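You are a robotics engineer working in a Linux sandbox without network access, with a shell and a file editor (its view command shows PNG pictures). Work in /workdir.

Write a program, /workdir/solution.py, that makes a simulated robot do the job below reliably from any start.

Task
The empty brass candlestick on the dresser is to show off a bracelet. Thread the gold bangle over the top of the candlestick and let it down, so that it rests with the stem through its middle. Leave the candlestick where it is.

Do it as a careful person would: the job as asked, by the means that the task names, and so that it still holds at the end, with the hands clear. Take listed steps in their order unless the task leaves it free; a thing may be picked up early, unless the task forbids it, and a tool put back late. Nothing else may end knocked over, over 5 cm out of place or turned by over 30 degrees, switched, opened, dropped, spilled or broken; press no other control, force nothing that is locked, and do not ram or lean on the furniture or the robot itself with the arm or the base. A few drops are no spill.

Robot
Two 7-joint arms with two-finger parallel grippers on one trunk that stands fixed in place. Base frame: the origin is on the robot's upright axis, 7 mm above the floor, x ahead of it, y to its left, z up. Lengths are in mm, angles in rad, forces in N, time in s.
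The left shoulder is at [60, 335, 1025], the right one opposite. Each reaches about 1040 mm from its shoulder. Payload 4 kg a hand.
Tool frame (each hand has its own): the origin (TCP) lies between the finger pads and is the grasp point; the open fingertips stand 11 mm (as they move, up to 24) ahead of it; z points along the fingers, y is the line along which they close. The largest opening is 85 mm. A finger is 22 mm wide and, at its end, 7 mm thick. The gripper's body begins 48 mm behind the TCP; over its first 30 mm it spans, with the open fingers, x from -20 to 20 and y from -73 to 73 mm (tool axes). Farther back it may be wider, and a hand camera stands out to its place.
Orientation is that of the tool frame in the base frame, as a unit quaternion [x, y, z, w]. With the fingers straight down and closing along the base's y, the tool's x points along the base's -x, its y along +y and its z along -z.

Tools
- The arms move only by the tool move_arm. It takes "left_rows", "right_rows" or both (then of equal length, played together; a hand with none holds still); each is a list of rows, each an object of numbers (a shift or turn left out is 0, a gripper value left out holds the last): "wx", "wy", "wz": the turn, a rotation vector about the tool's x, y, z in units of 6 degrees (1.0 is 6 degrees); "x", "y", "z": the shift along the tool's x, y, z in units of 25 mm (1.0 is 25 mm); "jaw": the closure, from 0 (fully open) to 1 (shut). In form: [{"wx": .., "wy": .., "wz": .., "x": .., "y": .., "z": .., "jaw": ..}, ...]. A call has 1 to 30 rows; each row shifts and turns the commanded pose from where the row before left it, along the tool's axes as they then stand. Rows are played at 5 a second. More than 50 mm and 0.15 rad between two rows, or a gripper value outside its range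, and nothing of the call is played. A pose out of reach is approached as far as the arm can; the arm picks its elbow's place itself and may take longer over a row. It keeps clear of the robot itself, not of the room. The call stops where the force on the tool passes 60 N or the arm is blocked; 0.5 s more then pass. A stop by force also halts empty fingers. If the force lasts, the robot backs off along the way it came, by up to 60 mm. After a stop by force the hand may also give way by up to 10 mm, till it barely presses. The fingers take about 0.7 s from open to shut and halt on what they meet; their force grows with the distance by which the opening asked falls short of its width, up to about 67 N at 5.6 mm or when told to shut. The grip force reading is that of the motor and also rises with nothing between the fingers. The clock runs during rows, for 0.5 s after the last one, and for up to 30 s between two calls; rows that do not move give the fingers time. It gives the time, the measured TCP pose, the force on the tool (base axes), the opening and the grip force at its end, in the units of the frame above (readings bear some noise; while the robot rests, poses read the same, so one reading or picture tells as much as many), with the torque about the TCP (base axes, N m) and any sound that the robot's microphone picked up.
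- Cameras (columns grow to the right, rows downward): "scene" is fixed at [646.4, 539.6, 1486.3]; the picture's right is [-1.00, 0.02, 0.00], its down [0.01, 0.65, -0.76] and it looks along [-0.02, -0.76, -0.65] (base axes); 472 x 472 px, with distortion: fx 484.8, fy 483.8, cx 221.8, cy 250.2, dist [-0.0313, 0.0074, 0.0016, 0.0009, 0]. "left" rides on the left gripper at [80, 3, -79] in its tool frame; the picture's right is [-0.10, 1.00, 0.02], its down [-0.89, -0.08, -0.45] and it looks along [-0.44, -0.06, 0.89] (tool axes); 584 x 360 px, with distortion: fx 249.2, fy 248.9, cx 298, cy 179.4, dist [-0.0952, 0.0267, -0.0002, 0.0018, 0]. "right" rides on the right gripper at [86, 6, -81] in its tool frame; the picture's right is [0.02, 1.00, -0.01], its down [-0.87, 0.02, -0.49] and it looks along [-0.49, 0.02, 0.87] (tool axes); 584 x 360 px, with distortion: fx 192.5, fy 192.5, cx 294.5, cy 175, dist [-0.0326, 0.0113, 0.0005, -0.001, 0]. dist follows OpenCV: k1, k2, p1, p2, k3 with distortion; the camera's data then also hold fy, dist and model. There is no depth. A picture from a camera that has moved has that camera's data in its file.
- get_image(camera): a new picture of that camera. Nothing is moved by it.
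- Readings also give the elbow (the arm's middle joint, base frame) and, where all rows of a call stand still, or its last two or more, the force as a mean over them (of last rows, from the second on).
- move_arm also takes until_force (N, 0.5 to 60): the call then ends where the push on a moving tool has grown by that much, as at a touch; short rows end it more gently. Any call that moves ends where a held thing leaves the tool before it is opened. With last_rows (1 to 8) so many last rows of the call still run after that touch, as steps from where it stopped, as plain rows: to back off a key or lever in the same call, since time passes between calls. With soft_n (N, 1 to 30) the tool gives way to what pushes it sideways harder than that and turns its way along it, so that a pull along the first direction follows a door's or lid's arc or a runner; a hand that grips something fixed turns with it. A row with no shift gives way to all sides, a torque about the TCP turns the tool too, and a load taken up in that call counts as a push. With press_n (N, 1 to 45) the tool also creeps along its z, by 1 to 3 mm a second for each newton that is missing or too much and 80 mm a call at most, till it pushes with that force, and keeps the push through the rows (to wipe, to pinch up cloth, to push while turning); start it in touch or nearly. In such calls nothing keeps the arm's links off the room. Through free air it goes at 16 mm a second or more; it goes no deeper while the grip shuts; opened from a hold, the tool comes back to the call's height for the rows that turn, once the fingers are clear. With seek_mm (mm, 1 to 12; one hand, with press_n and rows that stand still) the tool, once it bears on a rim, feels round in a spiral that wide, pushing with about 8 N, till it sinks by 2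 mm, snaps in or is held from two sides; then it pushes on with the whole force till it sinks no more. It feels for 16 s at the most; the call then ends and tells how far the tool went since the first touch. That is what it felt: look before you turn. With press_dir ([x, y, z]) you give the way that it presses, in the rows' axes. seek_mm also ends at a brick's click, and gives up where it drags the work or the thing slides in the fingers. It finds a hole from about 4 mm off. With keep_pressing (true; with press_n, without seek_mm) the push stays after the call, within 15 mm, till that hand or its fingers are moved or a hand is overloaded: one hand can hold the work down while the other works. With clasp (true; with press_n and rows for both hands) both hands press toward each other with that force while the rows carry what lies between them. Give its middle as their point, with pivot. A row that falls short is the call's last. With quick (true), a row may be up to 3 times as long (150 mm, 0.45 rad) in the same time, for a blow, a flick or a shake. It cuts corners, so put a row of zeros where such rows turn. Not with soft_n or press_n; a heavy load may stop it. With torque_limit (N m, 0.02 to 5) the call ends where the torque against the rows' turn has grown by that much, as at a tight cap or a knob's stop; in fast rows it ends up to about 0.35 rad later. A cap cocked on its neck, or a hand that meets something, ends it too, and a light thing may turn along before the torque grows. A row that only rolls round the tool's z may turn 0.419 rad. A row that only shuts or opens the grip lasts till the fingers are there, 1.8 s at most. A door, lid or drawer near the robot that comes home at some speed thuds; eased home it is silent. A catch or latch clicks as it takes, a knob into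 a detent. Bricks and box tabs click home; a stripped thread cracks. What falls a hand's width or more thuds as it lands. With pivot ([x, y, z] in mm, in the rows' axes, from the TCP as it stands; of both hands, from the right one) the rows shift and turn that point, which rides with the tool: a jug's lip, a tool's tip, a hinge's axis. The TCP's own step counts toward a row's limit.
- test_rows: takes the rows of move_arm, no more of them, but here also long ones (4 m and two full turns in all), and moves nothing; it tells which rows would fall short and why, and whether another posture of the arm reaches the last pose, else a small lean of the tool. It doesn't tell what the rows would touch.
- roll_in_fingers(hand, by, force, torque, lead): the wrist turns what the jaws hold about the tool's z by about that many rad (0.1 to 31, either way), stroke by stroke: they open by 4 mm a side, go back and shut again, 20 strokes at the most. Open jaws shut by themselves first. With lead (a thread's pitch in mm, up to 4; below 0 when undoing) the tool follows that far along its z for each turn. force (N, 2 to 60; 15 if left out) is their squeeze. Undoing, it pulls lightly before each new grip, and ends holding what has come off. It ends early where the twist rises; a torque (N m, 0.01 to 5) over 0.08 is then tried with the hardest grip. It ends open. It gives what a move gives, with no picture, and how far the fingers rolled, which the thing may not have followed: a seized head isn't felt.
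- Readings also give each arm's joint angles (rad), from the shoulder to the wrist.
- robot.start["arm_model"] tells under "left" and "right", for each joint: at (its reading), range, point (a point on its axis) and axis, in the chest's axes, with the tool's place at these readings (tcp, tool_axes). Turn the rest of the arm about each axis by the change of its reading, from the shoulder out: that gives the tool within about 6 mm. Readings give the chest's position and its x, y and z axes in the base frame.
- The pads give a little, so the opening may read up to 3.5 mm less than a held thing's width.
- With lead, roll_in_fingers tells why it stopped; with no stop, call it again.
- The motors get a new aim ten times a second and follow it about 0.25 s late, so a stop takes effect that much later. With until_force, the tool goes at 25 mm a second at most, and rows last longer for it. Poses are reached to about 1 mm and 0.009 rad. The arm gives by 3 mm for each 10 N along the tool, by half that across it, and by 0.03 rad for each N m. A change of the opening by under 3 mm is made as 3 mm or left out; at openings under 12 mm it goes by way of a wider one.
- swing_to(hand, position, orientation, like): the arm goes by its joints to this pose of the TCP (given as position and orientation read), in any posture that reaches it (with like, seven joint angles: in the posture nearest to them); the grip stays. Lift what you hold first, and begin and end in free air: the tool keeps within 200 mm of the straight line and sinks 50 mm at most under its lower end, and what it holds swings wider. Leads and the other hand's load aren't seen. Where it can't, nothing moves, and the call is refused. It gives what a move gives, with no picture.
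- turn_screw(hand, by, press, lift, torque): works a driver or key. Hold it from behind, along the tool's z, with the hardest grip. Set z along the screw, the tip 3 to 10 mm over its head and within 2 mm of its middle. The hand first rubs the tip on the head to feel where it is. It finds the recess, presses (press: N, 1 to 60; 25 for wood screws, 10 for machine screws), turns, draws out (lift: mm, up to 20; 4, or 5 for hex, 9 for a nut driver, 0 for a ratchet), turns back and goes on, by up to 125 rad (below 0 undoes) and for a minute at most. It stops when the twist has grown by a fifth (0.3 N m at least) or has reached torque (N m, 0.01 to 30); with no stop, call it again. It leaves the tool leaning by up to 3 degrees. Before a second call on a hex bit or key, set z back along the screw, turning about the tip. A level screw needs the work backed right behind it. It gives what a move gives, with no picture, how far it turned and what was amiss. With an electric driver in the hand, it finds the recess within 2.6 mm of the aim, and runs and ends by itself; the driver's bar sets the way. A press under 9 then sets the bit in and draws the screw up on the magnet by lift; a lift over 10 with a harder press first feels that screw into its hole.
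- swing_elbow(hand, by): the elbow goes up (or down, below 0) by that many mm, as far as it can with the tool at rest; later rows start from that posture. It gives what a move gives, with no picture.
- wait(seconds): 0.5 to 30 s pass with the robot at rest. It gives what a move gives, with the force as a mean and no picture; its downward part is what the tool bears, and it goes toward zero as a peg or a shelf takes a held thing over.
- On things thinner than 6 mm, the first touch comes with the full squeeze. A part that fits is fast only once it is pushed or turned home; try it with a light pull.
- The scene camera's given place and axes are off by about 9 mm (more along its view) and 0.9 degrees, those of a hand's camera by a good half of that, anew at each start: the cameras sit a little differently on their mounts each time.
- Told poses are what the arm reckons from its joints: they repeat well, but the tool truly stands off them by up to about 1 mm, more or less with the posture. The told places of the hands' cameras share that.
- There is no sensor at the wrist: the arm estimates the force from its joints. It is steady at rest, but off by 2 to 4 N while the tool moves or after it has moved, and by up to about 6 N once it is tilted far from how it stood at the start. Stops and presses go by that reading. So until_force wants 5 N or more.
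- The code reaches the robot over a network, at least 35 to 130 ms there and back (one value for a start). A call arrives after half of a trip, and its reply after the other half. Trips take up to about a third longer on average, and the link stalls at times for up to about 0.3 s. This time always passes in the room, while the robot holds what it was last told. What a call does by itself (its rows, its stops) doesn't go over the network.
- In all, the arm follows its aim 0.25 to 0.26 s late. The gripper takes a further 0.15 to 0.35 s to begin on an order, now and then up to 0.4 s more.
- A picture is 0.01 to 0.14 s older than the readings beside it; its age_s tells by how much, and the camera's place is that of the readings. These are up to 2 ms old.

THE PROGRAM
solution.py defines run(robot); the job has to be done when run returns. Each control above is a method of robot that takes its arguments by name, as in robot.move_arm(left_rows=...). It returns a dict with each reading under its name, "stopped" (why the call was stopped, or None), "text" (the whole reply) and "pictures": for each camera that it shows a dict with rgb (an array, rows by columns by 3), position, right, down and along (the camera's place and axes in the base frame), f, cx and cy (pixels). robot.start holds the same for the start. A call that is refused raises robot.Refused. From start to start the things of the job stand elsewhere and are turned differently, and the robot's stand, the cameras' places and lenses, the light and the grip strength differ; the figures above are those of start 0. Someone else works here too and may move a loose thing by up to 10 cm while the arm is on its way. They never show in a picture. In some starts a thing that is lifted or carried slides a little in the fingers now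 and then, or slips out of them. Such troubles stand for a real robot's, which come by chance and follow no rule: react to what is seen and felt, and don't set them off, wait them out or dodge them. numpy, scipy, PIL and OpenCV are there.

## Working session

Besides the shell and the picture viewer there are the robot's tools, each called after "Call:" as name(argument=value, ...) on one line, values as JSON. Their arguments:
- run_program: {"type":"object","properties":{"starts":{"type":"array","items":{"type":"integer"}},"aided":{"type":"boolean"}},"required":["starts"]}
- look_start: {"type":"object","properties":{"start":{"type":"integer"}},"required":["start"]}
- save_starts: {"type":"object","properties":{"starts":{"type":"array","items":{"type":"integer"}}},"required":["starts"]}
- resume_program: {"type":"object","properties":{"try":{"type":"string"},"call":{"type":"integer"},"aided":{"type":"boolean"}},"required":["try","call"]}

Start 0 reads:
clock: 0.0
left_position: [434.9, 149.6, 1131.4]
left_orientation: [0.0, 1.0, 0.0, 0.0]
left_ft_force: [0.0, 0.0, 0.0]
left_torque: [0.0, 0.0, 0.0]
left_grip_width: 85.2
left_gripper_force: 0.0
left_joint angles: [0.017, 0.3, -0.618, 1.285, 0.171, 1.609, 2.534]
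left_elbow: [181.0, 334.0, 1428.0]
right_position: [424.4, -176.4, 1129.8]
right_orientation: [0.0, 1.0, 0.0, 0.0]
right_ft_force: [0.0, 0.0, 0.0]
right_torque: [0.0, 0.0, 0.0]
right_grip_width: 85.2
right_gripper_force: 0.0
right_joint angles: [-0.141, 0.264, -0.731, 1.354, 0.175, 1.59, 2.573]
right_elbow: [163.1, -352.1, 1432.0]
chest position: [-0.0, 0.0, 1024.8]
chest axes: [[1.0, 0.0001, 0.0], [-0.0001, 1.0, 0.0], [0.0, 0.0, 1.0]]
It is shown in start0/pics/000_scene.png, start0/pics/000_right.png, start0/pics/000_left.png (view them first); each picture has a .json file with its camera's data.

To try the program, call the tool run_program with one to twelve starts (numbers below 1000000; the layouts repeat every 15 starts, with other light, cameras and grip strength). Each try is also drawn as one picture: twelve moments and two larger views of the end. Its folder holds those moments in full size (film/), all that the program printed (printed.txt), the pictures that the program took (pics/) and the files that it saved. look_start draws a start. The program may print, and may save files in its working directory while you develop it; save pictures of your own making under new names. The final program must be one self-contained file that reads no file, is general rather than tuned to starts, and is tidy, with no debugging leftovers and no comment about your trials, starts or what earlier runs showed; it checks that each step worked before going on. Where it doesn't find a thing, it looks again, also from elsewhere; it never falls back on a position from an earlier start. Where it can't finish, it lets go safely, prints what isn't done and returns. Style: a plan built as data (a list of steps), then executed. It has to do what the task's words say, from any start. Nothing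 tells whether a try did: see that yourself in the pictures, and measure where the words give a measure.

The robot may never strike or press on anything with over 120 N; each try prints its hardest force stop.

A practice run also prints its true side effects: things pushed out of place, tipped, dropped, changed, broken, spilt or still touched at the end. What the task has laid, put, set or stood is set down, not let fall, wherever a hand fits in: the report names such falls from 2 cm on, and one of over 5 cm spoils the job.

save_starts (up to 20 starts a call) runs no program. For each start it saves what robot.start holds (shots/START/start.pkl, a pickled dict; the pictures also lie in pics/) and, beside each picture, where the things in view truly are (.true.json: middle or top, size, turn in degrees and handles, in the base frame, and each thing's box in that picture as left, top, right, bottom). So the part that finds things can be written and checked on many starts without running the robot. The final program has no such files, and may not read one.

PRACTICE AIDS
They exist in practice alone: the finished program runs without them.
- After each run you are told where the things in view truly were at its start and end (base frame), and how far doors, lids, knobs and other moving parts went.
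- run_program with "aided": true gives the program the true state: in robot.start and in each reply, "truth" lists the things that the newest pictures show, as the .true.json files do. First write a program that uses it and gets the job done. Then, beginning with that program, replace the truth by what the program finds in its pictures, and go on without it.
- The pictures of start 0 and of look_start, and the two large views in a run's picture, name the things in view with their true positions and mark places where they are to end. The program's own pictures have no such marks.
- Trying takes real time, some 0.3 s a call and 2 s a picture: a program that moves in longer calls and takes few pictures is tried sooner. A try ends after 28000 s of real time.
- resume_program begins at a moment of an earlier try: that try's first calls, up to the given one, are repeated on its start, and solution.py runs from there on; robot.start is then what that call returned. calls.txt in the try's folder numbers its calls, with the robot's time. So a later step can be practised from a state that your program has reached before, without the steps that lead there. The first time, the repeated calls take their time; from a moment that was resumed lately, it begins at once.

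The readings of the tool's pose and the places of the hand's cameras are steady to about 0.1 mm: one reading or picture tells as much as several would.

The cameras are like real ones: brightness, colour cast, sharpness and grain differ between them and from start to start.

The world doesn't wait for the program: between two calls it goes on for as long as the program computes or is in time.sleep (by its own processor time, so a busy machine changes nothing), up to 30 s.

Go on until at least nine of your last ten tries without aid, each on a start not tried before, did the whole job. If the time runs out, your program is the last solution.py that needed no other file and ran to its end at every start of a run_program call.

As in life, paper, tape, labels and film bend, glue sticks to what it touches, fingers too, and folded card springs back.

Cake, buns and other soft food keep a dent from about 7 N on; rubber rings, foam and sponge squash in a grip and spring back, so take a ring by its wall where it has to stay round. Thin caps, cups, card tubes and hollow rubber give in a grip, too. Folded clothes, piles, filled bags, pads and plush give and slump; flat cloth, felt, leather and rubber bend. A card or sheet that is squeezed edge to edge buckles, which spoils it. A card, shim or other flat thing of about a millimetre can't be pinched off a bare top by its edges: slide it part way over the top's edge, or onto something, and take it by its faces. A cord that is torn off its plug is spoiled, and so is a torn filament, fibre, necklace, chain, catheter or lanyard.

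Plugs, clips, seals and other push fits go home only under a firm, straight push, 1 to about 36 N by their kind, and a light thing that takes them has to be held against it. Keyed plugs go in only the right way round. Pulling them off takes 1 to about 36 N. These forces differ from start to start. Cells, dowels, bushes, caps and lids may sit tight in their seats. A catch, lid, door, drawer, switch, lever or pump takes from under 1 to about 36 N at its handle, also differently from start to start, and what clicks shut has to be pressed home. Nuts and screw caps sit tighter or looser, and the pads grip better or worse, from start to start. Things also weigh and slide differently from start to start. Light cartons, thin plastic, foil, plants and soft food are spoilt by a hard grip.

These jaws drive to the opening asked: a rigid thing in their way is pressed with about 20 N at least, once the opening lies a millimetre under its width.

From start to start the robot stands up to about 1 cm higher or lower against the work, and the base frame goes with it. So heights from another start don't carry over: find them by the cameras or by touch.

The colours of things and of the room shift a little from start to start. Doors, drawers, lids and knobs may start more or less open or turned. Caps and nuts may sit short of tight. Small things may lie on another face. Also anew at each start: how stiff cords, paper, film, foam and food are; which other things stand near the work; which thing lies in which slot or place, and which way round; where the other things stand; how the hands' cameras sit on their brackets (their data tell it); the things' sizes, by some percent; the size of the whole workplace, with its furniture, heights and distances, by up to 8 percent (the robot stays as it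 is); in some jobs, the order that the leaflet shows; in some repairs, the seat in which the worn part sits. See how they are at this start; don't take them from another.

```bash
cd /workdir; ls -laR . | head -50; cat start0/pics/*.json; nproc; python3 -c "import cv2, scipy, numpy; print(cv2.__version__, scipy.__version__, numpy.__version__)"
```

```text
.:
total 16
drwxr-xr-x  4 agent agent 4096 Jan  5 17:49 .
drwxr-xr-x 22 root  root  4096 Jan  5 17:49 ..
drwxr-xr-x  2 agent agent 4096 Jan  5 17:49 pics
drwxr-xr-x  3 agent agent 4096 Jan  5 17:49 start0

./pics:
total 8
drwxr-xr-x 2 agent agent 4096 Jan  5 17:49 .
drwxr-xr-x 4 agent agent 4096 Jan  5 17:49 ..

./start0:
total 12
drwxr-xr-x 3 agent agent 4096 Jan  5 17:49 .
drwxr-xr-x 4 agent agent 4096 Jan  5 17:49 ..
drwxr-xr-x 2 agent agent 4096 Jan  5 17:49 pics

./start0/pics:
total 800
drwxr-xr-x 2 agent agent   4096 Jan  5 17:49 .
drwxr-xr-x 3 agent agent   4096 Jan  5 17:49 ..
-rw-r--r-- 1 agent agent    275 Jan  1  1970 000_left.json
-rw-r--r-- 1 agent agent 267901 Jan  1  1970 000_left.png
-rw-r--r-- 1 agent agent    275 Jan  1  1970 000_right.json
-rw-r--r-- 1 agent agent 274977 Jan  1  1970 000_right.png
-rw-r--r-- 1 agent agent    274 Jan  1  1970 000_scene.json
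-rw-r--r-- 1 agent agent 249768 Jan  1  1970 000_scene.png
{"position": [355.5, 151.6, 1211.5], "right": [0.0952, 0.9953, -0.0157], "down": [0.891, -0.078, 0.4472], "along": [0.4438, -0.0566, -0.8943], "f": 249.2, "cx": 298.0, "cy": 179.4, "fy": 248.9, "dist": [-0.0952, 0.0267, -0.0002, 0.0018, 0], "model": "radial", "age_s": 0.041}{"position": [338.2, -169.5, 1211.0], "right": [-0.0259, 0.9996, 0.0116], "down": [0.8721, 0.0169, 0.4891], "along": [0.4888, 0.0228, -0.8721], "f": 192.5, "cx": 294.5, "cy": 175.0, "fy": 192.5, "dist": [-0.0326, 0.0113, 0.0005, -0.001, 0], "model": "radial", "age_s": 0.035}{"position": [646.4, 539.6, 1486.3], "right": [-0.9998, 0.0221, 0.0], "down": [0.0144, 0.6513, -0.7587], "along": [-0.0168, -0.7585, -0.6514], "f": 484.8, "cx": 221.8, "cy": 250.2, "fy": 483.8, "dist": [-0.0313, 0.0074, 0.0016, 0.0009, 0], "model": "radial", "age_s": 0.055}2
4.12.0 1.16.1 2.3.5
```

View /workdir/start0/pics/000_scene.png

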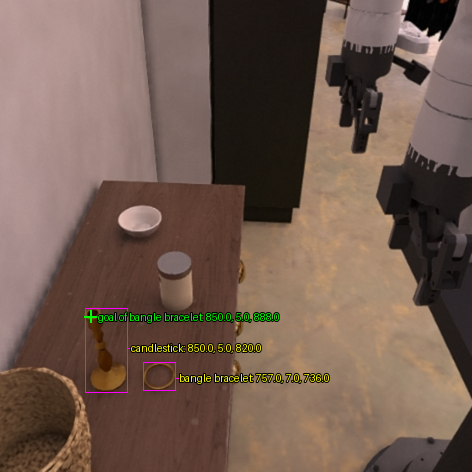

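View /workdir/start0/pics/000_right.png

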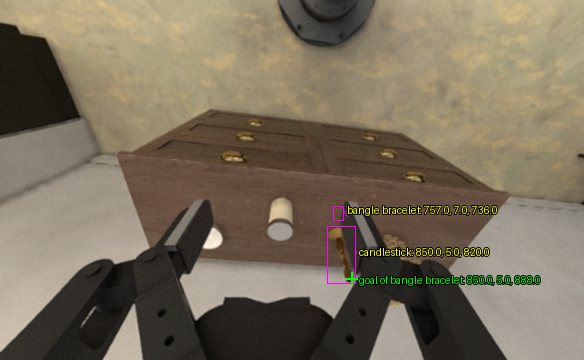

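View /workdir/start0/pics/000_left.png

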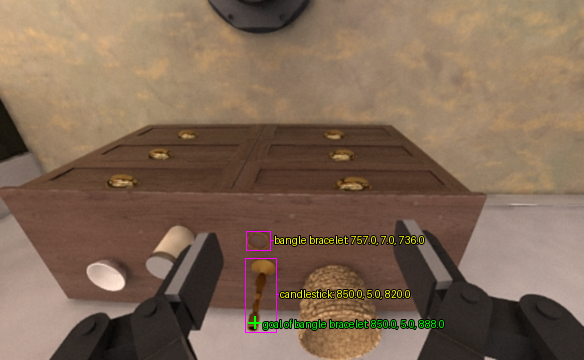

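Call:
save_starts(starts=[0,1,2,3,4,5,6,7,8,9,10,11,12,13,14,15,16,17,18,19])

```text
shots/0: start.pkl, pics/000_scene.true.json, pics/000_right.true.json, pics/000_left.true.json
shots/1: start.pkl, pics/000_scene.true.json, pics/000_right.true.json, pics/000_left.true.json
shots/2: start.pkl, pics/000_scene.true.json, pics/000_right.true.json, pics/000_left.true.json
shots/3: start.pkl, pics/000_scene.true.json, pics/000_right.true.json, pics/000_left.true.json
shots/4: start.pkl, pics/000_scene.true.json, pics/000_right.true.json, pics/000_left.true.json
shots/5: start.pkl, pics/000_scene.true.json, pics/000_right.true.json, pics/000_left.true.json
shots/6: start.pkl, pics/000_scene.true.json, pics/000_right.true.json, pics/000_left.true.json
shots/7: start.pkl, pics/000_scene.true.json, pics/000_right.true.json, pics/000_left.true.json
shots/8: start.pkl, pics/000_scene.true.json, pics/000_right.true.json, pics/000_left.true.json
shots/9: start.pkl, pics/000_scene.true.json, pics/000_right.true.json, pics/000_left.true.json
shots/10: start.pkl, pics/000_scene.true.json, pics/000_right.true.json, pics/000_left.true.json
shots/11: start.pkl, pics/000_scene.true.json, pics/000_right.true.json, pics/000_left.true.json
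shots/12: start.pkl, pics/000_scene.true.json, pics/000_right.true.json, pics/000_left.true.json
shots/13: start.pkl, pics/000_scene.true.json, pics/000_right.true.json, pics/000_left.true.json
shots/14: start.pkl, pics/000_scene.true.json, pics/000_right.true.json, pics/000_left.true.json
shots/15: start.pkl, pics/000_scene.true.json, pics/000_right.true.json, pics/000_left.true.json
shots/16: start.pkl, pics/000_scene.true.json, pics/000_right.true.json, pics/000_left.true.json
shots/17: start.pkl, pics/000_scene.true.json, pics/000_right.true.json, pics/000_left.true.json
shots/18: start.pkl, pics/000_scene.true.json, pics/000_right.true.json, pics/000_left.true.json
shots/19: start.pkl, pics/000_scene.true.json, pics/000_right.true.json, pics/000_left.true.json
```

```bash
cd /workdir; ls -R shots/0; cat shots/0/pics/000_scene.true.json; echo; cat shots/0/pics/000_left.true.json; python3 -c "
import pickle
d=pickle.load(open('shots/0/start.pkl','rb'))
for k,v in d.items():
    if k=='pictures':
        for c,p in v.items(): print(c,{a:(b if a!='rgb' else (b.shape,b.dtype)) for a,b in p.items()})
    else: print(k,repr(v))
"
```

```text
shots/0:
pics
start.pkl

shots/0/pics:
000_left.json
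000_left.png
000_left.true.json
000_right.json
000_right.png
000_right.true.json
000_scene.json
000_scene.png
000_scene.true.json
{"time_s": 0.0, "things": [{"name": "bangle bracelet", "centre": [757.0, 7.0, 736.0], "size": [59.0, 5.0, 59.0], "yaw": -6.0, "tilt": 90, "foot_top_z": [733.0, 738.0], "box": [143, 362, 175, 390]}, {"name": "candlestick", "centre": [850.0, 5.0, 820.0], "size": [66.0, 66.0, 173.0], "yaw": -95.0, "tilt": 0, "foot_top_z": [733.0, 906.0], "box": [85, 308, 127, 392]}]}
{"time_s": 0.0, "things": [{"name": "bangle bracelet", "centre": [757.0, 7.0, 736.0], "size": [59.0, 5.0, 59.0], "yaw": -6.0, "tilt": 90, "foot_top_z": [733.0, 738.0], "box": [246, 231, 270, 250]}, {"name": "candlestick", "centre": [850.0, 5.0, 820.0], "size": [66.0, 66.0, 173.0], "yaw": -95.0, "tilt": 0, "foot_top_z": [733.0, 906.0], "box": [245, 258, 276, 332]}]}stopped None
text 'clock: 0.0\nleft_position: [434.9, 149.6, 1131.4]\nleft_orientation: [0.0, 1.0, 0.0, 0.0]\nleft_ft_force: [0.0, 0.0, 0.0]\nleft_torque: [0.0, 0.0, 0.0]\nleft_grip_width: 85.2\nleft_gripper_force: 0.0\nleft_joint angles: [0.017, 0.3, -0.618, 1.285, 0.171, 1.609, 2.534]\nleft_elbow: [181.0, 334.0, 1428.0]\nright_position: [424.4, -176.4, 1129.8]\nright_orientation: [0.0, 1.0, 0.0, 0.0]\nright_ft_force: [0.0, 0.0, 0.0]\nright_torque: [0.0, 0.0, 0.0]\nright_grip_width: 85.2\nright_gripper_force: 0.0\nright_joint angles: [-0.141, 0.264, -0.731, 1.354, 0.175, 1.59, 2.573]\nright_elbow: [163.1, -352.1, 1432.0]\nchest position: [-0.0, 0.0, 1024.8]\nchest axes: [[1.0, 0.0001, 0.0], [-0.0001, 1.0, 0.0], [0.0, 0.0, 1.0]]'
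clock 0.0
left_position [434.9, 149.6, 1131.4]
left_orientation [0.0, 1.0, 0.0, 0.0]
left_ft_force [0.0, 0.0, 0.0]
left_torque [0.0, 0.0, 0.0]
left_grip_width 85.2
left_gripper_force 0.0
left_joint angles [0.017, 0.3, -0.618, 1.285, 0.171, 1.609, 2.534]
left_elbow [181.0, 334.0, 1428.0]
right_position [424.4, -176.4, 1129.8]
right_orientation [0.0, 1.0, 0.0, 0.0]
right_ft_force [0.0, 0.0, 0.0]
right_torque [0.0, 0.0, 0.0]
right_grip_width 85.2
right_gripper_force 0.0
right_joint angles [-0.141, 0.264, -0.731, 1.354, 0.175, 1.59, 2.573]
right_elbow [163.1, -352.1, 1432.0]
chest position [-0.0, 0.0, 1024.8]
chest axes [[1.0, 0.0001, 0.0], [-0.0001, 1.0, 0.0], [0.0, 0.0, 1.0]]
scene {'position': array([ 646.4,  539.6, 1486.3]), 'right': array([-0.9998,  0.0221,  0.    ]), 'down': array([ 0.0144,  0.6513, -0.7587]), 'along': array([-0.0168, -0.7585, -0.6514]), 'f': 484.8, 'cx': 221.8, 'cy': 250.2, 'fy': 483.8, 'dist': array([-0.0313,  0.0074,  0.0016,  0.0009,  0.    ]), 'model': 'radial', 'age_s': 0.055, 'rgb': ((472, 472, 3), dtype('uint8'))}
right {'position': array([ 338.2, -169.5, 1211. ]), 'right': array([-0.0259,  0.9996,  0.0116]), 'down': array([0.8721, 0.0169, 0.4891]), 'along': array([ 0.4888,  0.0228, -0.8721]), 'f': 192.5, 'cx': 294.5, 'cy': 175.0, 'fy': 192.5, 'dist': array([-0.0326,  0.0113,  0.0005, -0.001 ,  0.    ]), 'model': 'radial', 'age_s': 0.035, 'rgb': ((360, 584, 3), dtype('uint8'))}
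left {'position': array([ 355.5,  151.6, 1211.5]), 'right': array([ 0.0952,  0.9953, -0.0157]), 'down': array([ 0.891 , -0.078 ,  0.4472]), 'along': array([ 0.4438, -0.0566, -0.8943]), 'f': 249.2, 'cx': 298.0, 'cy': 179.4, 'fy': 248.9, 'dist': array([-0.0952,  0.0267, -0.0002,  0.0018,  0.    ]), 'model': 'radial', 'age_s': 0.041, 'rgb': ((360, 584, 3), dtype('uint8'))}
arm_model {'left': {'at': [0.01833, 0.29967, -0.61732, 1.28526, 0.17174, 1.60884, 2.53369], 'range': [[-3.05433, 3.05433], [-2.19911, 2.19911], [-3.05433, 3.05433], [0.03491, 2.53073], [-3.05433, 3.05433], [-2.04204, 2.04204], [-3.05433, 3.05433]], 'point': [[60.0, 330.0, -128.4], [60.1, 335.4, 0.0], [122.3, 340.6, 201.0], [180.8, 334.3, 403.1], [348.2, 210.3, 412.1], [435.0, 149.7, 416.1], [434.9, 149.6, 248.7]], 'axis': [[0.0, 0.0, -1.0], [0.0183, 0.9998, 0.0], [0.2952, -0.0054, 0.9554], [0.5678, 0.8052, -0.1709], [0.8204, -0.5705, 0.038], [0.5709, 0.821, -0.0002], [-0.0001, -0.0002, -1.0]], 'slides': [False, False, False, False, False, False, False], 'tcp': [434.9, 149.5, 106.6], 'tool_axes': [[-1.0, -0.0003, 0.0001], [-0.0003, 1.0, -0.0002], [-0.0001, -0.0002, -1.0]]}, 'right': {'at': [-0.14085, 0.26302, -0.73094, 1.35385, 0.17471, 1.58947, 2.57244], 'range': [[-3.05433, 3.05433], [-2.19911, 2.19911], [-3.05433, 3.05433], [0.03491, 2.53073], [-3.05433, 3.05433], [-2.04204, 2.04204], [-3.05433, 3.05433]], 'point': [[60.0, -330.0, -128.4], [59.2, -335.3, 0.0], [112.5, -349.3, 203.1], [163.2, -351.7, 407.4], [335.3, -234.1, 412.4], [424.5, -176.8, 414.4], [424.4, -176.7, 247.0]], 'axis': [[0.0, 0.0, 1.0], [0.1404, 0.9901, 0.0], [-0.2574, 0.0365, -0.9656], [-0.5337, 0.8276, 0.1735], [-0.842, -0.5391, -0.0188], [-0.5392, 0.8422, -0.0002], [-0.0003, 0.0, 1.0]], 'slides': [False, False, False, False, False,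 False, False], 'tcp': [424.5, -176.7, 104.9], 'tool_axes': [[-1.0, -0.0003, -0.0003], [-0.0003, 1.0, 0.0], [0.0003, 0.0, -1.0]]}}
```

```bash
cd /workdir; mkdir -p dev; cat > dev/mont.py <<'E'
import pickle,numpy as np,cv2,sys
for cam,cols in (('scene',4),('left',3),('right',3)):
  for part,rng in enumerate((range(0,8),range(8,16))) if cam=='scene' else enumerate((range(0,15),)):
    ims=[]
    for s in rng:
        d=pickle.load(open(f'shots/{s}/start.pkl','rb'))
        im=d['pictures'][cam]['rgb'][:,:,::-1].copy()
        if cam=='scene': im=cv2.resize(im,(472,472))
        else: im=cv2.resize(im,(584,360))
        cv2.putText(im,str(s),(5,25),0,0.9,(0,255,0),2)
        ims.append(im)
    cv2.imwrite(f'dev/m_{cam}{part}.png',np.vstack([np.hstack(ims[i:i+cols]) for i in range(0,len(ims),cols)]))
E
python3 dev/mont.py
python3 - <<'E'
import json,pickle
for s in range(20):
    d=pickle.load(open(f'/workdir/shots/{s}/start.pkl','rb'))
    print(s,d['left_position'],d['right_position'],[ (c,p['rgb'].shape[:2],p['f']) for c,p in d['pictures'].items()], d['pictures']['scene']['position'])
    t=json.load(open(f'/workdir/shots/{s}/pics/000_scene.true.json'))
    print('   ',t)
E
```

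```text
0 [434.9, 149.6, 1131.4] [424.4, -176.4, 1129.8] [('scene', (472, 472), 484.8), ('right', (360, 584), 192.5), ('left', (360, 584), 249.2)] [ 646.4  539.6 1486.3]
    {'time_s': 0.0, 'things': [{'name': 'bangle bracelet', 'centre': [757.0, 7.0, 736.0], 'size': [59.0, 5.0, 59.0], 'yaw': -6.0, 'tilt': 90, 'foot_top_z': [733.0, 738.0], 'box': [143, 362, 175, 390]}, {'name': 'candlestick', 'centre': [850.0, 5.0, 820.0], 'size': [66.0, 66.0, 173.0], 'yaw': -95.0, 'tilt': 0, 'foot_top_z': [733.0, 906.0], 'box': [85, 308, 127, 392]}]}
1 [331.2, 178.6, 1211.0] [348.6, -140.8, 1210.6] [('scene', (472, 472), 355.3), ('right', (360, 584), 207.2), ('left', (360, 584), 211.2)] [ 664.7  598.2 1693.5]
    {'time_s': 0.0, 'things': [{'name': 'bangle bracelet', 'centre': [708.0, 51.0, 828.0], 'size': [66.0, 6.0, 66.0], 'yaw': 1.0, 'tilt': 90, 'foot_top_z': [825.0, 831.0], 'box': [202, 305, 225, 326]}, {'name': 'candlestick', 'centre': [965.0, 37.0, 922.0], 'size': [74.0, 74.0, 195.0], 'yaw': 140.0, 'tilt': 0, 'foot_top_z': [825.0, 1020.0], 'box': [99, 266, 137, 325]}]}
2 [321.1, 196.1, 1204.3] [454.3, -71.6, 1125.6] [('scene', (472, 472), 610.1), ('right', (360, 584), 246.7), ('left', (360, 584), 215.8)] [ 835.8 -894.6 1554.7]
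    {'time_s': 0.0, 'things': [{'name': 'bangle bracelet', 'centre': [733.0, 154.0, 757.0], 'size': [61.0, 5.0, 61.0], 'yaw': 4.0, 'tilt': 90, 'foot_top_z': [754.0, 759.0], 'box': [281, 339, 311, 358]}, {'name': 'candlestick', 'centre': [812.0, 70.0, 844.0], 'size': [69.0, 69.0, 180.0], 'yaw': 97.0, 'tilt': 0, 'foot_top_z': [754.0, 934.0], 'box': [312, 300, 347, 390]}]}
3 [362.7, 97.8, 1208.3] [439.4, -320.6, 1132.6] [('scene', (472, 472), 538.9), ('right', (360, 584), 203.1), ('left', (360, 584), 227.3)] [ 834.5 -713.1 1506.1]
    {'time_s': 0.0, 'things': [{'name': 'bangle bracelet', 'centre': [757.0, -7.0, 764.0], 'size': [61.0, 5.0, 61.0], 'yaw': -4.0, 'tilt': 90, 'foot_top_z': [761.0, 767.0], 'box': [349, 336, 384, 363]}, {'name': 'candlestick', 'centre': [684.0, -304.0, 851.0], 'size': [69.0, 69.0, 181.0], 'yaw': 51.0, 'tilt': 0, 'foot_top_z': [761.0, 942.0], 'box': [242, 391, 289, 484]}]}
4 [347.1, 145.0, 1254.3] [345.5, -148.2, 1276.6] [('scene', (472, 472), 610.1), ('right', (360, 584), 221.1), ('left', (360, 584), 242.4)] [  897.2 -1027.8  1787.8]
    {'time_s': 0.0, 'things': [{'name': 'bangle bracelet', 'centre': [683.0, 109.0, 859.0], 'size': [70.0, 6.0, 70.0], 'yaw': 5.0, 'tilt': 90, 'foot_top_z': [856.0, 862.0], 'box': [274, 273, 304, 292]}, {'name': 'candlestick', 'centre': [907.0, -224.0, 960.0], 'size': [79.0, 79.0, 207.0], 'yaw': 28.0, 'tilt': 0, 'foot_top_z': [856.0, 1063.0], 'box': [345, 322, 389, 426]}]}
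5 [333.6, 172.0, 1252.2] [350.6, -136.0, 1252.0] [('scene', (472, 472), 487.3), ('right', (360, 584), 229.7), ('left', (360, 584), 243.6)] [ 821.3  488.2 1724.9]
    {'time_s': 0.0, 'things': [{'name': 'bangle bracelet', 'centre': [718.0, 149.0, 861.0], 'size': [69.0, 6.0, 69.0], 'yaw': 3.0, 'tilt': 90, 'foot_top_z': [858.0, 865.0], 'box': [160, 379, 200, 418]}, {'name': 'candlestick', 'centre': [732.0, -63.0, 960.0], 'size': [77.0, 77.0, 203.0], 'yaw': 22.0, 'tilt': 0, 'foot_top_z': [858.0, 1062.0], 'box': [94, 247, 143, 333]}, {'name': 'hand cream box', 'centre': [623.0, 24.0, 948.0], 'size': [42.0, 38.0, 180.0], 'yaw': -6.0, 'tilt': 0, 'foot_top_z': [858.0, 1038.0], 'box': [169, 257, 205, 334]}]}
6 [328.0, 184.2, 1220.4] [370.5, -61.9, 1220.7] [('scene', (472, 472), 441.7), ('right', (360, 584), 210.0), ('left', (360, 584), 218.1)] [ 590.   540.7 1719.7]
    {'time_s': 0.0, 'things': [{'name': 'bangle bracelet', 'centre': [671.0, 145.0, 827.0], 'size': [69.0, 6.0, 69.0], 'yaw': 6.0, 'tilt': 90, 'foot_top_z': [824.0, 830.0], 'box': [167, 333, 200, 364]}, {'name': 'candlestick', 'centre': [801.0, 111.0, 927.0], 'size': [78.0, 78.0, 205.0], 'yaw': -22.0, 'tilt': 0, 'foot_top_z': [824.0, 1029.0], 'box': [95, 280, 143, 353]}]}
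7 [456.9, 50.8, 1197.8] [322.3, -194.2, 1230.1] [('scene', (472, 472), 613.3), ('right', (360, 584), 241.1), ('left', (360, 584), 240.0)] [ 806.2 -745.3 1466.9]
    {'time_s': 0.0, 'things': [{'name': 'bangle bracelet', 'centre': [710.0, 21.0, 761.0], 'size': [61.0, 5.0, 61.0], 'yaw': 0.0, 'tilt': 90, 'foot_top_z': [759.0, 764.0], 'box': [346, 323, 384, 350]}, {'name': 'candlestick', 'centre': [656.0, -285.0, 848.0], 'size': [68.0, 68.0, 180.0], 'yaw': 111.0, 'tilt': 0, 'foot_top_z': [759.0, 938.0], 'box': [241, 371, 292, 475]}]}
8 [323.2, 192.7, 1257.6] [364.6, -92.3, 1257.7] [('scene', (472, 472), 395.8), ('right', (360, 584), 232.5), ('left', (360, 584), 198.5)] [ 617.2 -537.4 1743.4]
    {'time_s': 0.0, 'things': [{'name': 'bangle bracelet', 'centre': [718.0, 190.0, 866.0], 'size': [69.0, 6.0, 69.0], 'yaw': 6.0, 'tilt': 90, 'foot_top_z': [863.0, 869.0], 'box': [233, 252, 257, 271]}, {'name': 'candlestick', 'centre': [939.0, -72.0, 965.0], 'size': [77.0, 77.0, 204.0], 'yaw': 89.0, 'tilt': 0, 'foot_top_z': [863.0, 1067.0], 'box': [331, 281, 373, 350]}]}
9 [374.9, 32.4, 1241.4] [294.8, -233.6, 1240.8] [('scene', (472, 472), 444.4), ('right', (360, 584), 233.9), ('left', (360, 584), 218.3)] [ 952.8  105.6 1792.1]
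    {'time_s': 0.0, 'things': [{'name': 'bangle bracelet', 'centre': [733.0, -6.0, 847.0], 'size': [70.0, 6.0, 70.0], 'yaw': -5.0, 'tilt': 90, 'foot_top_z': [844.0, 851.0], 'box': [236, 374, 271, 409]}, {'name': 'candlestick', 'centre': [656.0, -358.0, 947.0], 'size': [78.0, 78.0, 206.0], 'yaw': 98.0, 'tilt': 0, 'foot_top_z': [844.0, 1050.0], 'box': [119, 227, 161, 296]}]}
10 [360.6, 109.1, 1249.2] [338.6, -164.5, 1249.0] [('scene', (472, 472), 406.8), ('right', (360, 584), 193.3), ('left', (360, 584), 207.7)] [ 730.2  574.  1654.7]
    {'time_s': 0.0, 'things': [{'name': 'bangle bracelet', 'centre': [746.0, -5.0, 860.0], 'size': [68.0, 6.0, 68.0], 'yaw': -6.0, 'tilt': 90, 'foot_top_z': [857.0, 863.0], 'box': [166, 336, 195, 361]}, {'name': 'candlestick', 'centre': [948.0, -144.0, 958.0], 'size': [76.0, 76.0, 201.0], 'yaw': -99.0, 'tilt': 0, 'foot_top_z': [857.0, 1058.0], 'box': [76, 251, 114, 326]}]}
11 [348.5, 140.7, 1240.2] [344.6, -151.5, 1239.5] [('scene', (472, 472), 359.4), ('right', (360, 584), 222.0), ('left', (360, 584), 213.6)] [ 759.2  621.  1629.3]
    {'time_s': 0.0, 'things': [{'name': 'bangle bracelet', 'centre': [740.0, 45.0, 850.0], 'size': [68.0, 6.0, 68.0], 'yaw': -5.0, 'tilt': 90, 'foot_top_z': [847.0, 853.0], 'box': [186, 308, 213, 330]}, {'name': 'candlestick', 'centre': [981.0, -10.0, 948.0], 'size': [77.0, 77.0, 201.0], 'yaw': 150.0, 'tilt': 0, 'foot_top_z': [847.0, 1049.0], 'box': [83, 257, 123, 327]}]}
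12 [338.7, 165.0, 1202.0] [356.8, -120.7, 1202.5] [('scene', (472, 472), 593.1), ('right', (360, 584), 199.1), ('left', (360, 584), 243.2)] [ 832.5 -335.4 1629.3]
    {'time_s': 0.0, 'things': [{'name': 'bangle bracelet', 'centre': [691.0, 103.0, 753.0], 'size': [63.0, 6.0, 63.0], 'yaw': 0.0, 'tilt': 90, 'foot_top_z': [750.0, 756.0], 'box': [343, 400, 384, 439]}, {'name': 'candlestick', 'centre': [650.0, -47.0, 844.0], 'size': [71.0, 71.0, 187.0], 'yaw': -128.0, 'tilt': 0, 'foot_top_z': [750.0, 937.0], 'box': [258, 405, 305, 484]}]}
13 [368.8, 74.0, 1255.6] [304.0, -222.0, 1256.4] [('scene', (472, 472), 403.7), ('right', (360, 584), 212.4), ('left', (360, 584), 238.0)] [ 837.9  412.2 1751.5]
    {'time_s': 0.0, 'things': [{'name': 'bangle bracelet', 'centre': [727.0, 17.0, 861.0], 'size': [70.0, 6.0, 70.0], 'yaw': -3.0, 'tilt': 90, 'foot_top_z': [857.0, 864.0], 'box': [209, 332, 240, 360]}, {'name': 'candlestick', 'centre': [896.0, -281.0, 961.0], 'size': [79.0, 79.0, 208.0], 'yaw': 86.0, 'tilt': 0, 'foot_top_z': [857.0, 1065.0], 'box': [103, 216, 144, 284]}]}
14 [374.1, 334.5, 1129.4] [307.9, -216.3, 1267.8] [('scene', (472, 472), 501.2), ('right', (360, 584), 278.2), ('left', (360, 584), 206.6)] [ 664.3  647.7 1748. ]
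    {'time_s': 0.0, 'things': [{'name': 'bangle bracelet', 'centre': [673.0, 73.0, 870.0], 'size': [71.0, 6.0, 71.0], 'yaw': -2.0, 'tilt': 90, 'foot_top_z': [866.0, 873.0], 'box': [153, 367, 191, 399]}, {'name': 'candlestick', 'centre': [822.0, -289.0, 972.0], 'size': [80.0, 80.0, 211.0], 'yaw': -13.0, 'tilt': 0, 'foot_top_z': [866.0, 1077.0], 'box': [77, 189, 116, 276]}]}
15 [329.9, 180.6, 1192.7] [426.9, -170.1, 1140.9] [('scene', (472, 472), 475.8), ('right', (360, 584), 226.1), ('left', (360, 584), 236.7)] [ 796.9 -453.3 1660.2]
    {'time_s': 0.0, 'things': [{'name': 'bangle bracelet', 'centre': [757.0, 7.0, 736.0], 'size': [59.0, 5.0, 59.0], 'yaw': -6.0, 'tilt': 90, 'foot_top_z': [733.0, 738.0], 'box': [300, 361, 329, 388]}, {'name': 'candlestick', 'centre': [850.0, 5.0, 820.0], 'size': [66.0, 66.0, 173.0], 'yaw': -95.0, 'tilt': 0, 'foot_top_z': [733.0, 906.0], 'box': [342, 343, 383, 407]}]}
16 [329.1, 181.7, 1210.8] [351.8, -134.1, 1210.1] [('scene', (472, 472), 546.6), ('right', (360, 584), 224.4), ('left', (360, 584), 218.2)] [ 801.6  972.6 1792.8]
    {'time_s': 0.0, 'things': [{'name': 'bangle bracelet', 'centre': [708.0, 51.0, 828.0], 'size': [66.0, 6.0, 66.0], 'yaw': 1.0, 'tilt': 90, 'foot_top_z': [825.0, 831.0], 'box': [198, 323, 226, 345]}, {'name': 'candlestick', 'centre': [965.0, 37.0, 922.0], 'size': [74.0, 74.0, 195.0], 'yaw': 140.0, 'tilt': 0, 'foot_top_z': [825.0, 1020.0], 'box': [85, 277, 120, 354]}]}
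17 [395.0, 235.4, 1153.7] [369.9, -71.0, 1195.1] [('scene', (472, 472), 472.5), ('right', (360, 584), 216.9), ('left', (360, 584), 208.6)] [ 776.   527.2 1635.7]
    {'time_s': 0.0, 'things': [{'name': 'bangle bracelet', 'centre': [733.0, 154.0, 757.0], 'size': [61.0, 5.0, 61.0], 'yaw': 4.0, 'tilt': 90, 'foot_top_z': [754.0, 759.0], 'box': [160, 351, 194, 382]}, {'name': 'candlestick', 'centre': [812.0, 70.0, 844.0], 'size': [69.0, 69.0, 180.0], 'yaw': 97.0, 'tilt': 0, 'foot_top_z': [754.0, 934.0], 'box': [97, 292, 143, 362]}]}
18 [467.2, 575.9, 1133.3] [373.1, -269.4, 1156.8] [('scene', (472, 472), 381.5), ('right', (360, 584), 248.0), ('left', (360, 584), 205.4)] [ 914.9  571.8 1763.9]
    {'time_s': 0.0, 'things': [{'name': 'bangle bracelet', 'centre': [757.0, -7.0, 764.0], 'size': [61.0, 5.0, 61.0], 'yaw': -4.0, 'tilt': 90, 'foot_top_z': [761.0, 767.0], 'box': [139, 333, 160, 353]}, {'name': 'candlestick', 'centre': [684.0, -304.0, 851.0], 'size': [69.0, 69.0, 181.0], 'yaw': 51.0, 'tilt': 0, 'foot_top_z': [761.0, 942.0], 'box': [99, 232, 128, 280]}]}
19 [348.9, 139.8, 1254.8] [348.2, -142.5, 1254.5] [('scene', (472, 472), 470.7), ('right', (360, 584), 211.2), ('left', (360, 584), 226.7)] [ 556.7  511.8 1734.6]
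    {'time_s': 0.0, 'things': [{'name': 'bangle bracelet', 'centre': [683.0, 109.0, 859.0], 'size': [70.0, 6.0, 70.0], 'yaw': 5.0, 'tilt': 90, 'foot_top_z': [856.0, 862.0], 'box': [161, 386, 198, 420]}, {'name': 'candlestick', 'centre': [907.0, -224.0, 960.0], 'size': [79.0, 79.0, 207.0], 'yaw': 28.0, 'tilt': 0, 'foot_top_z': [856.0, 1063.0], 'box': [86, 203, 126, 282]}]}
```

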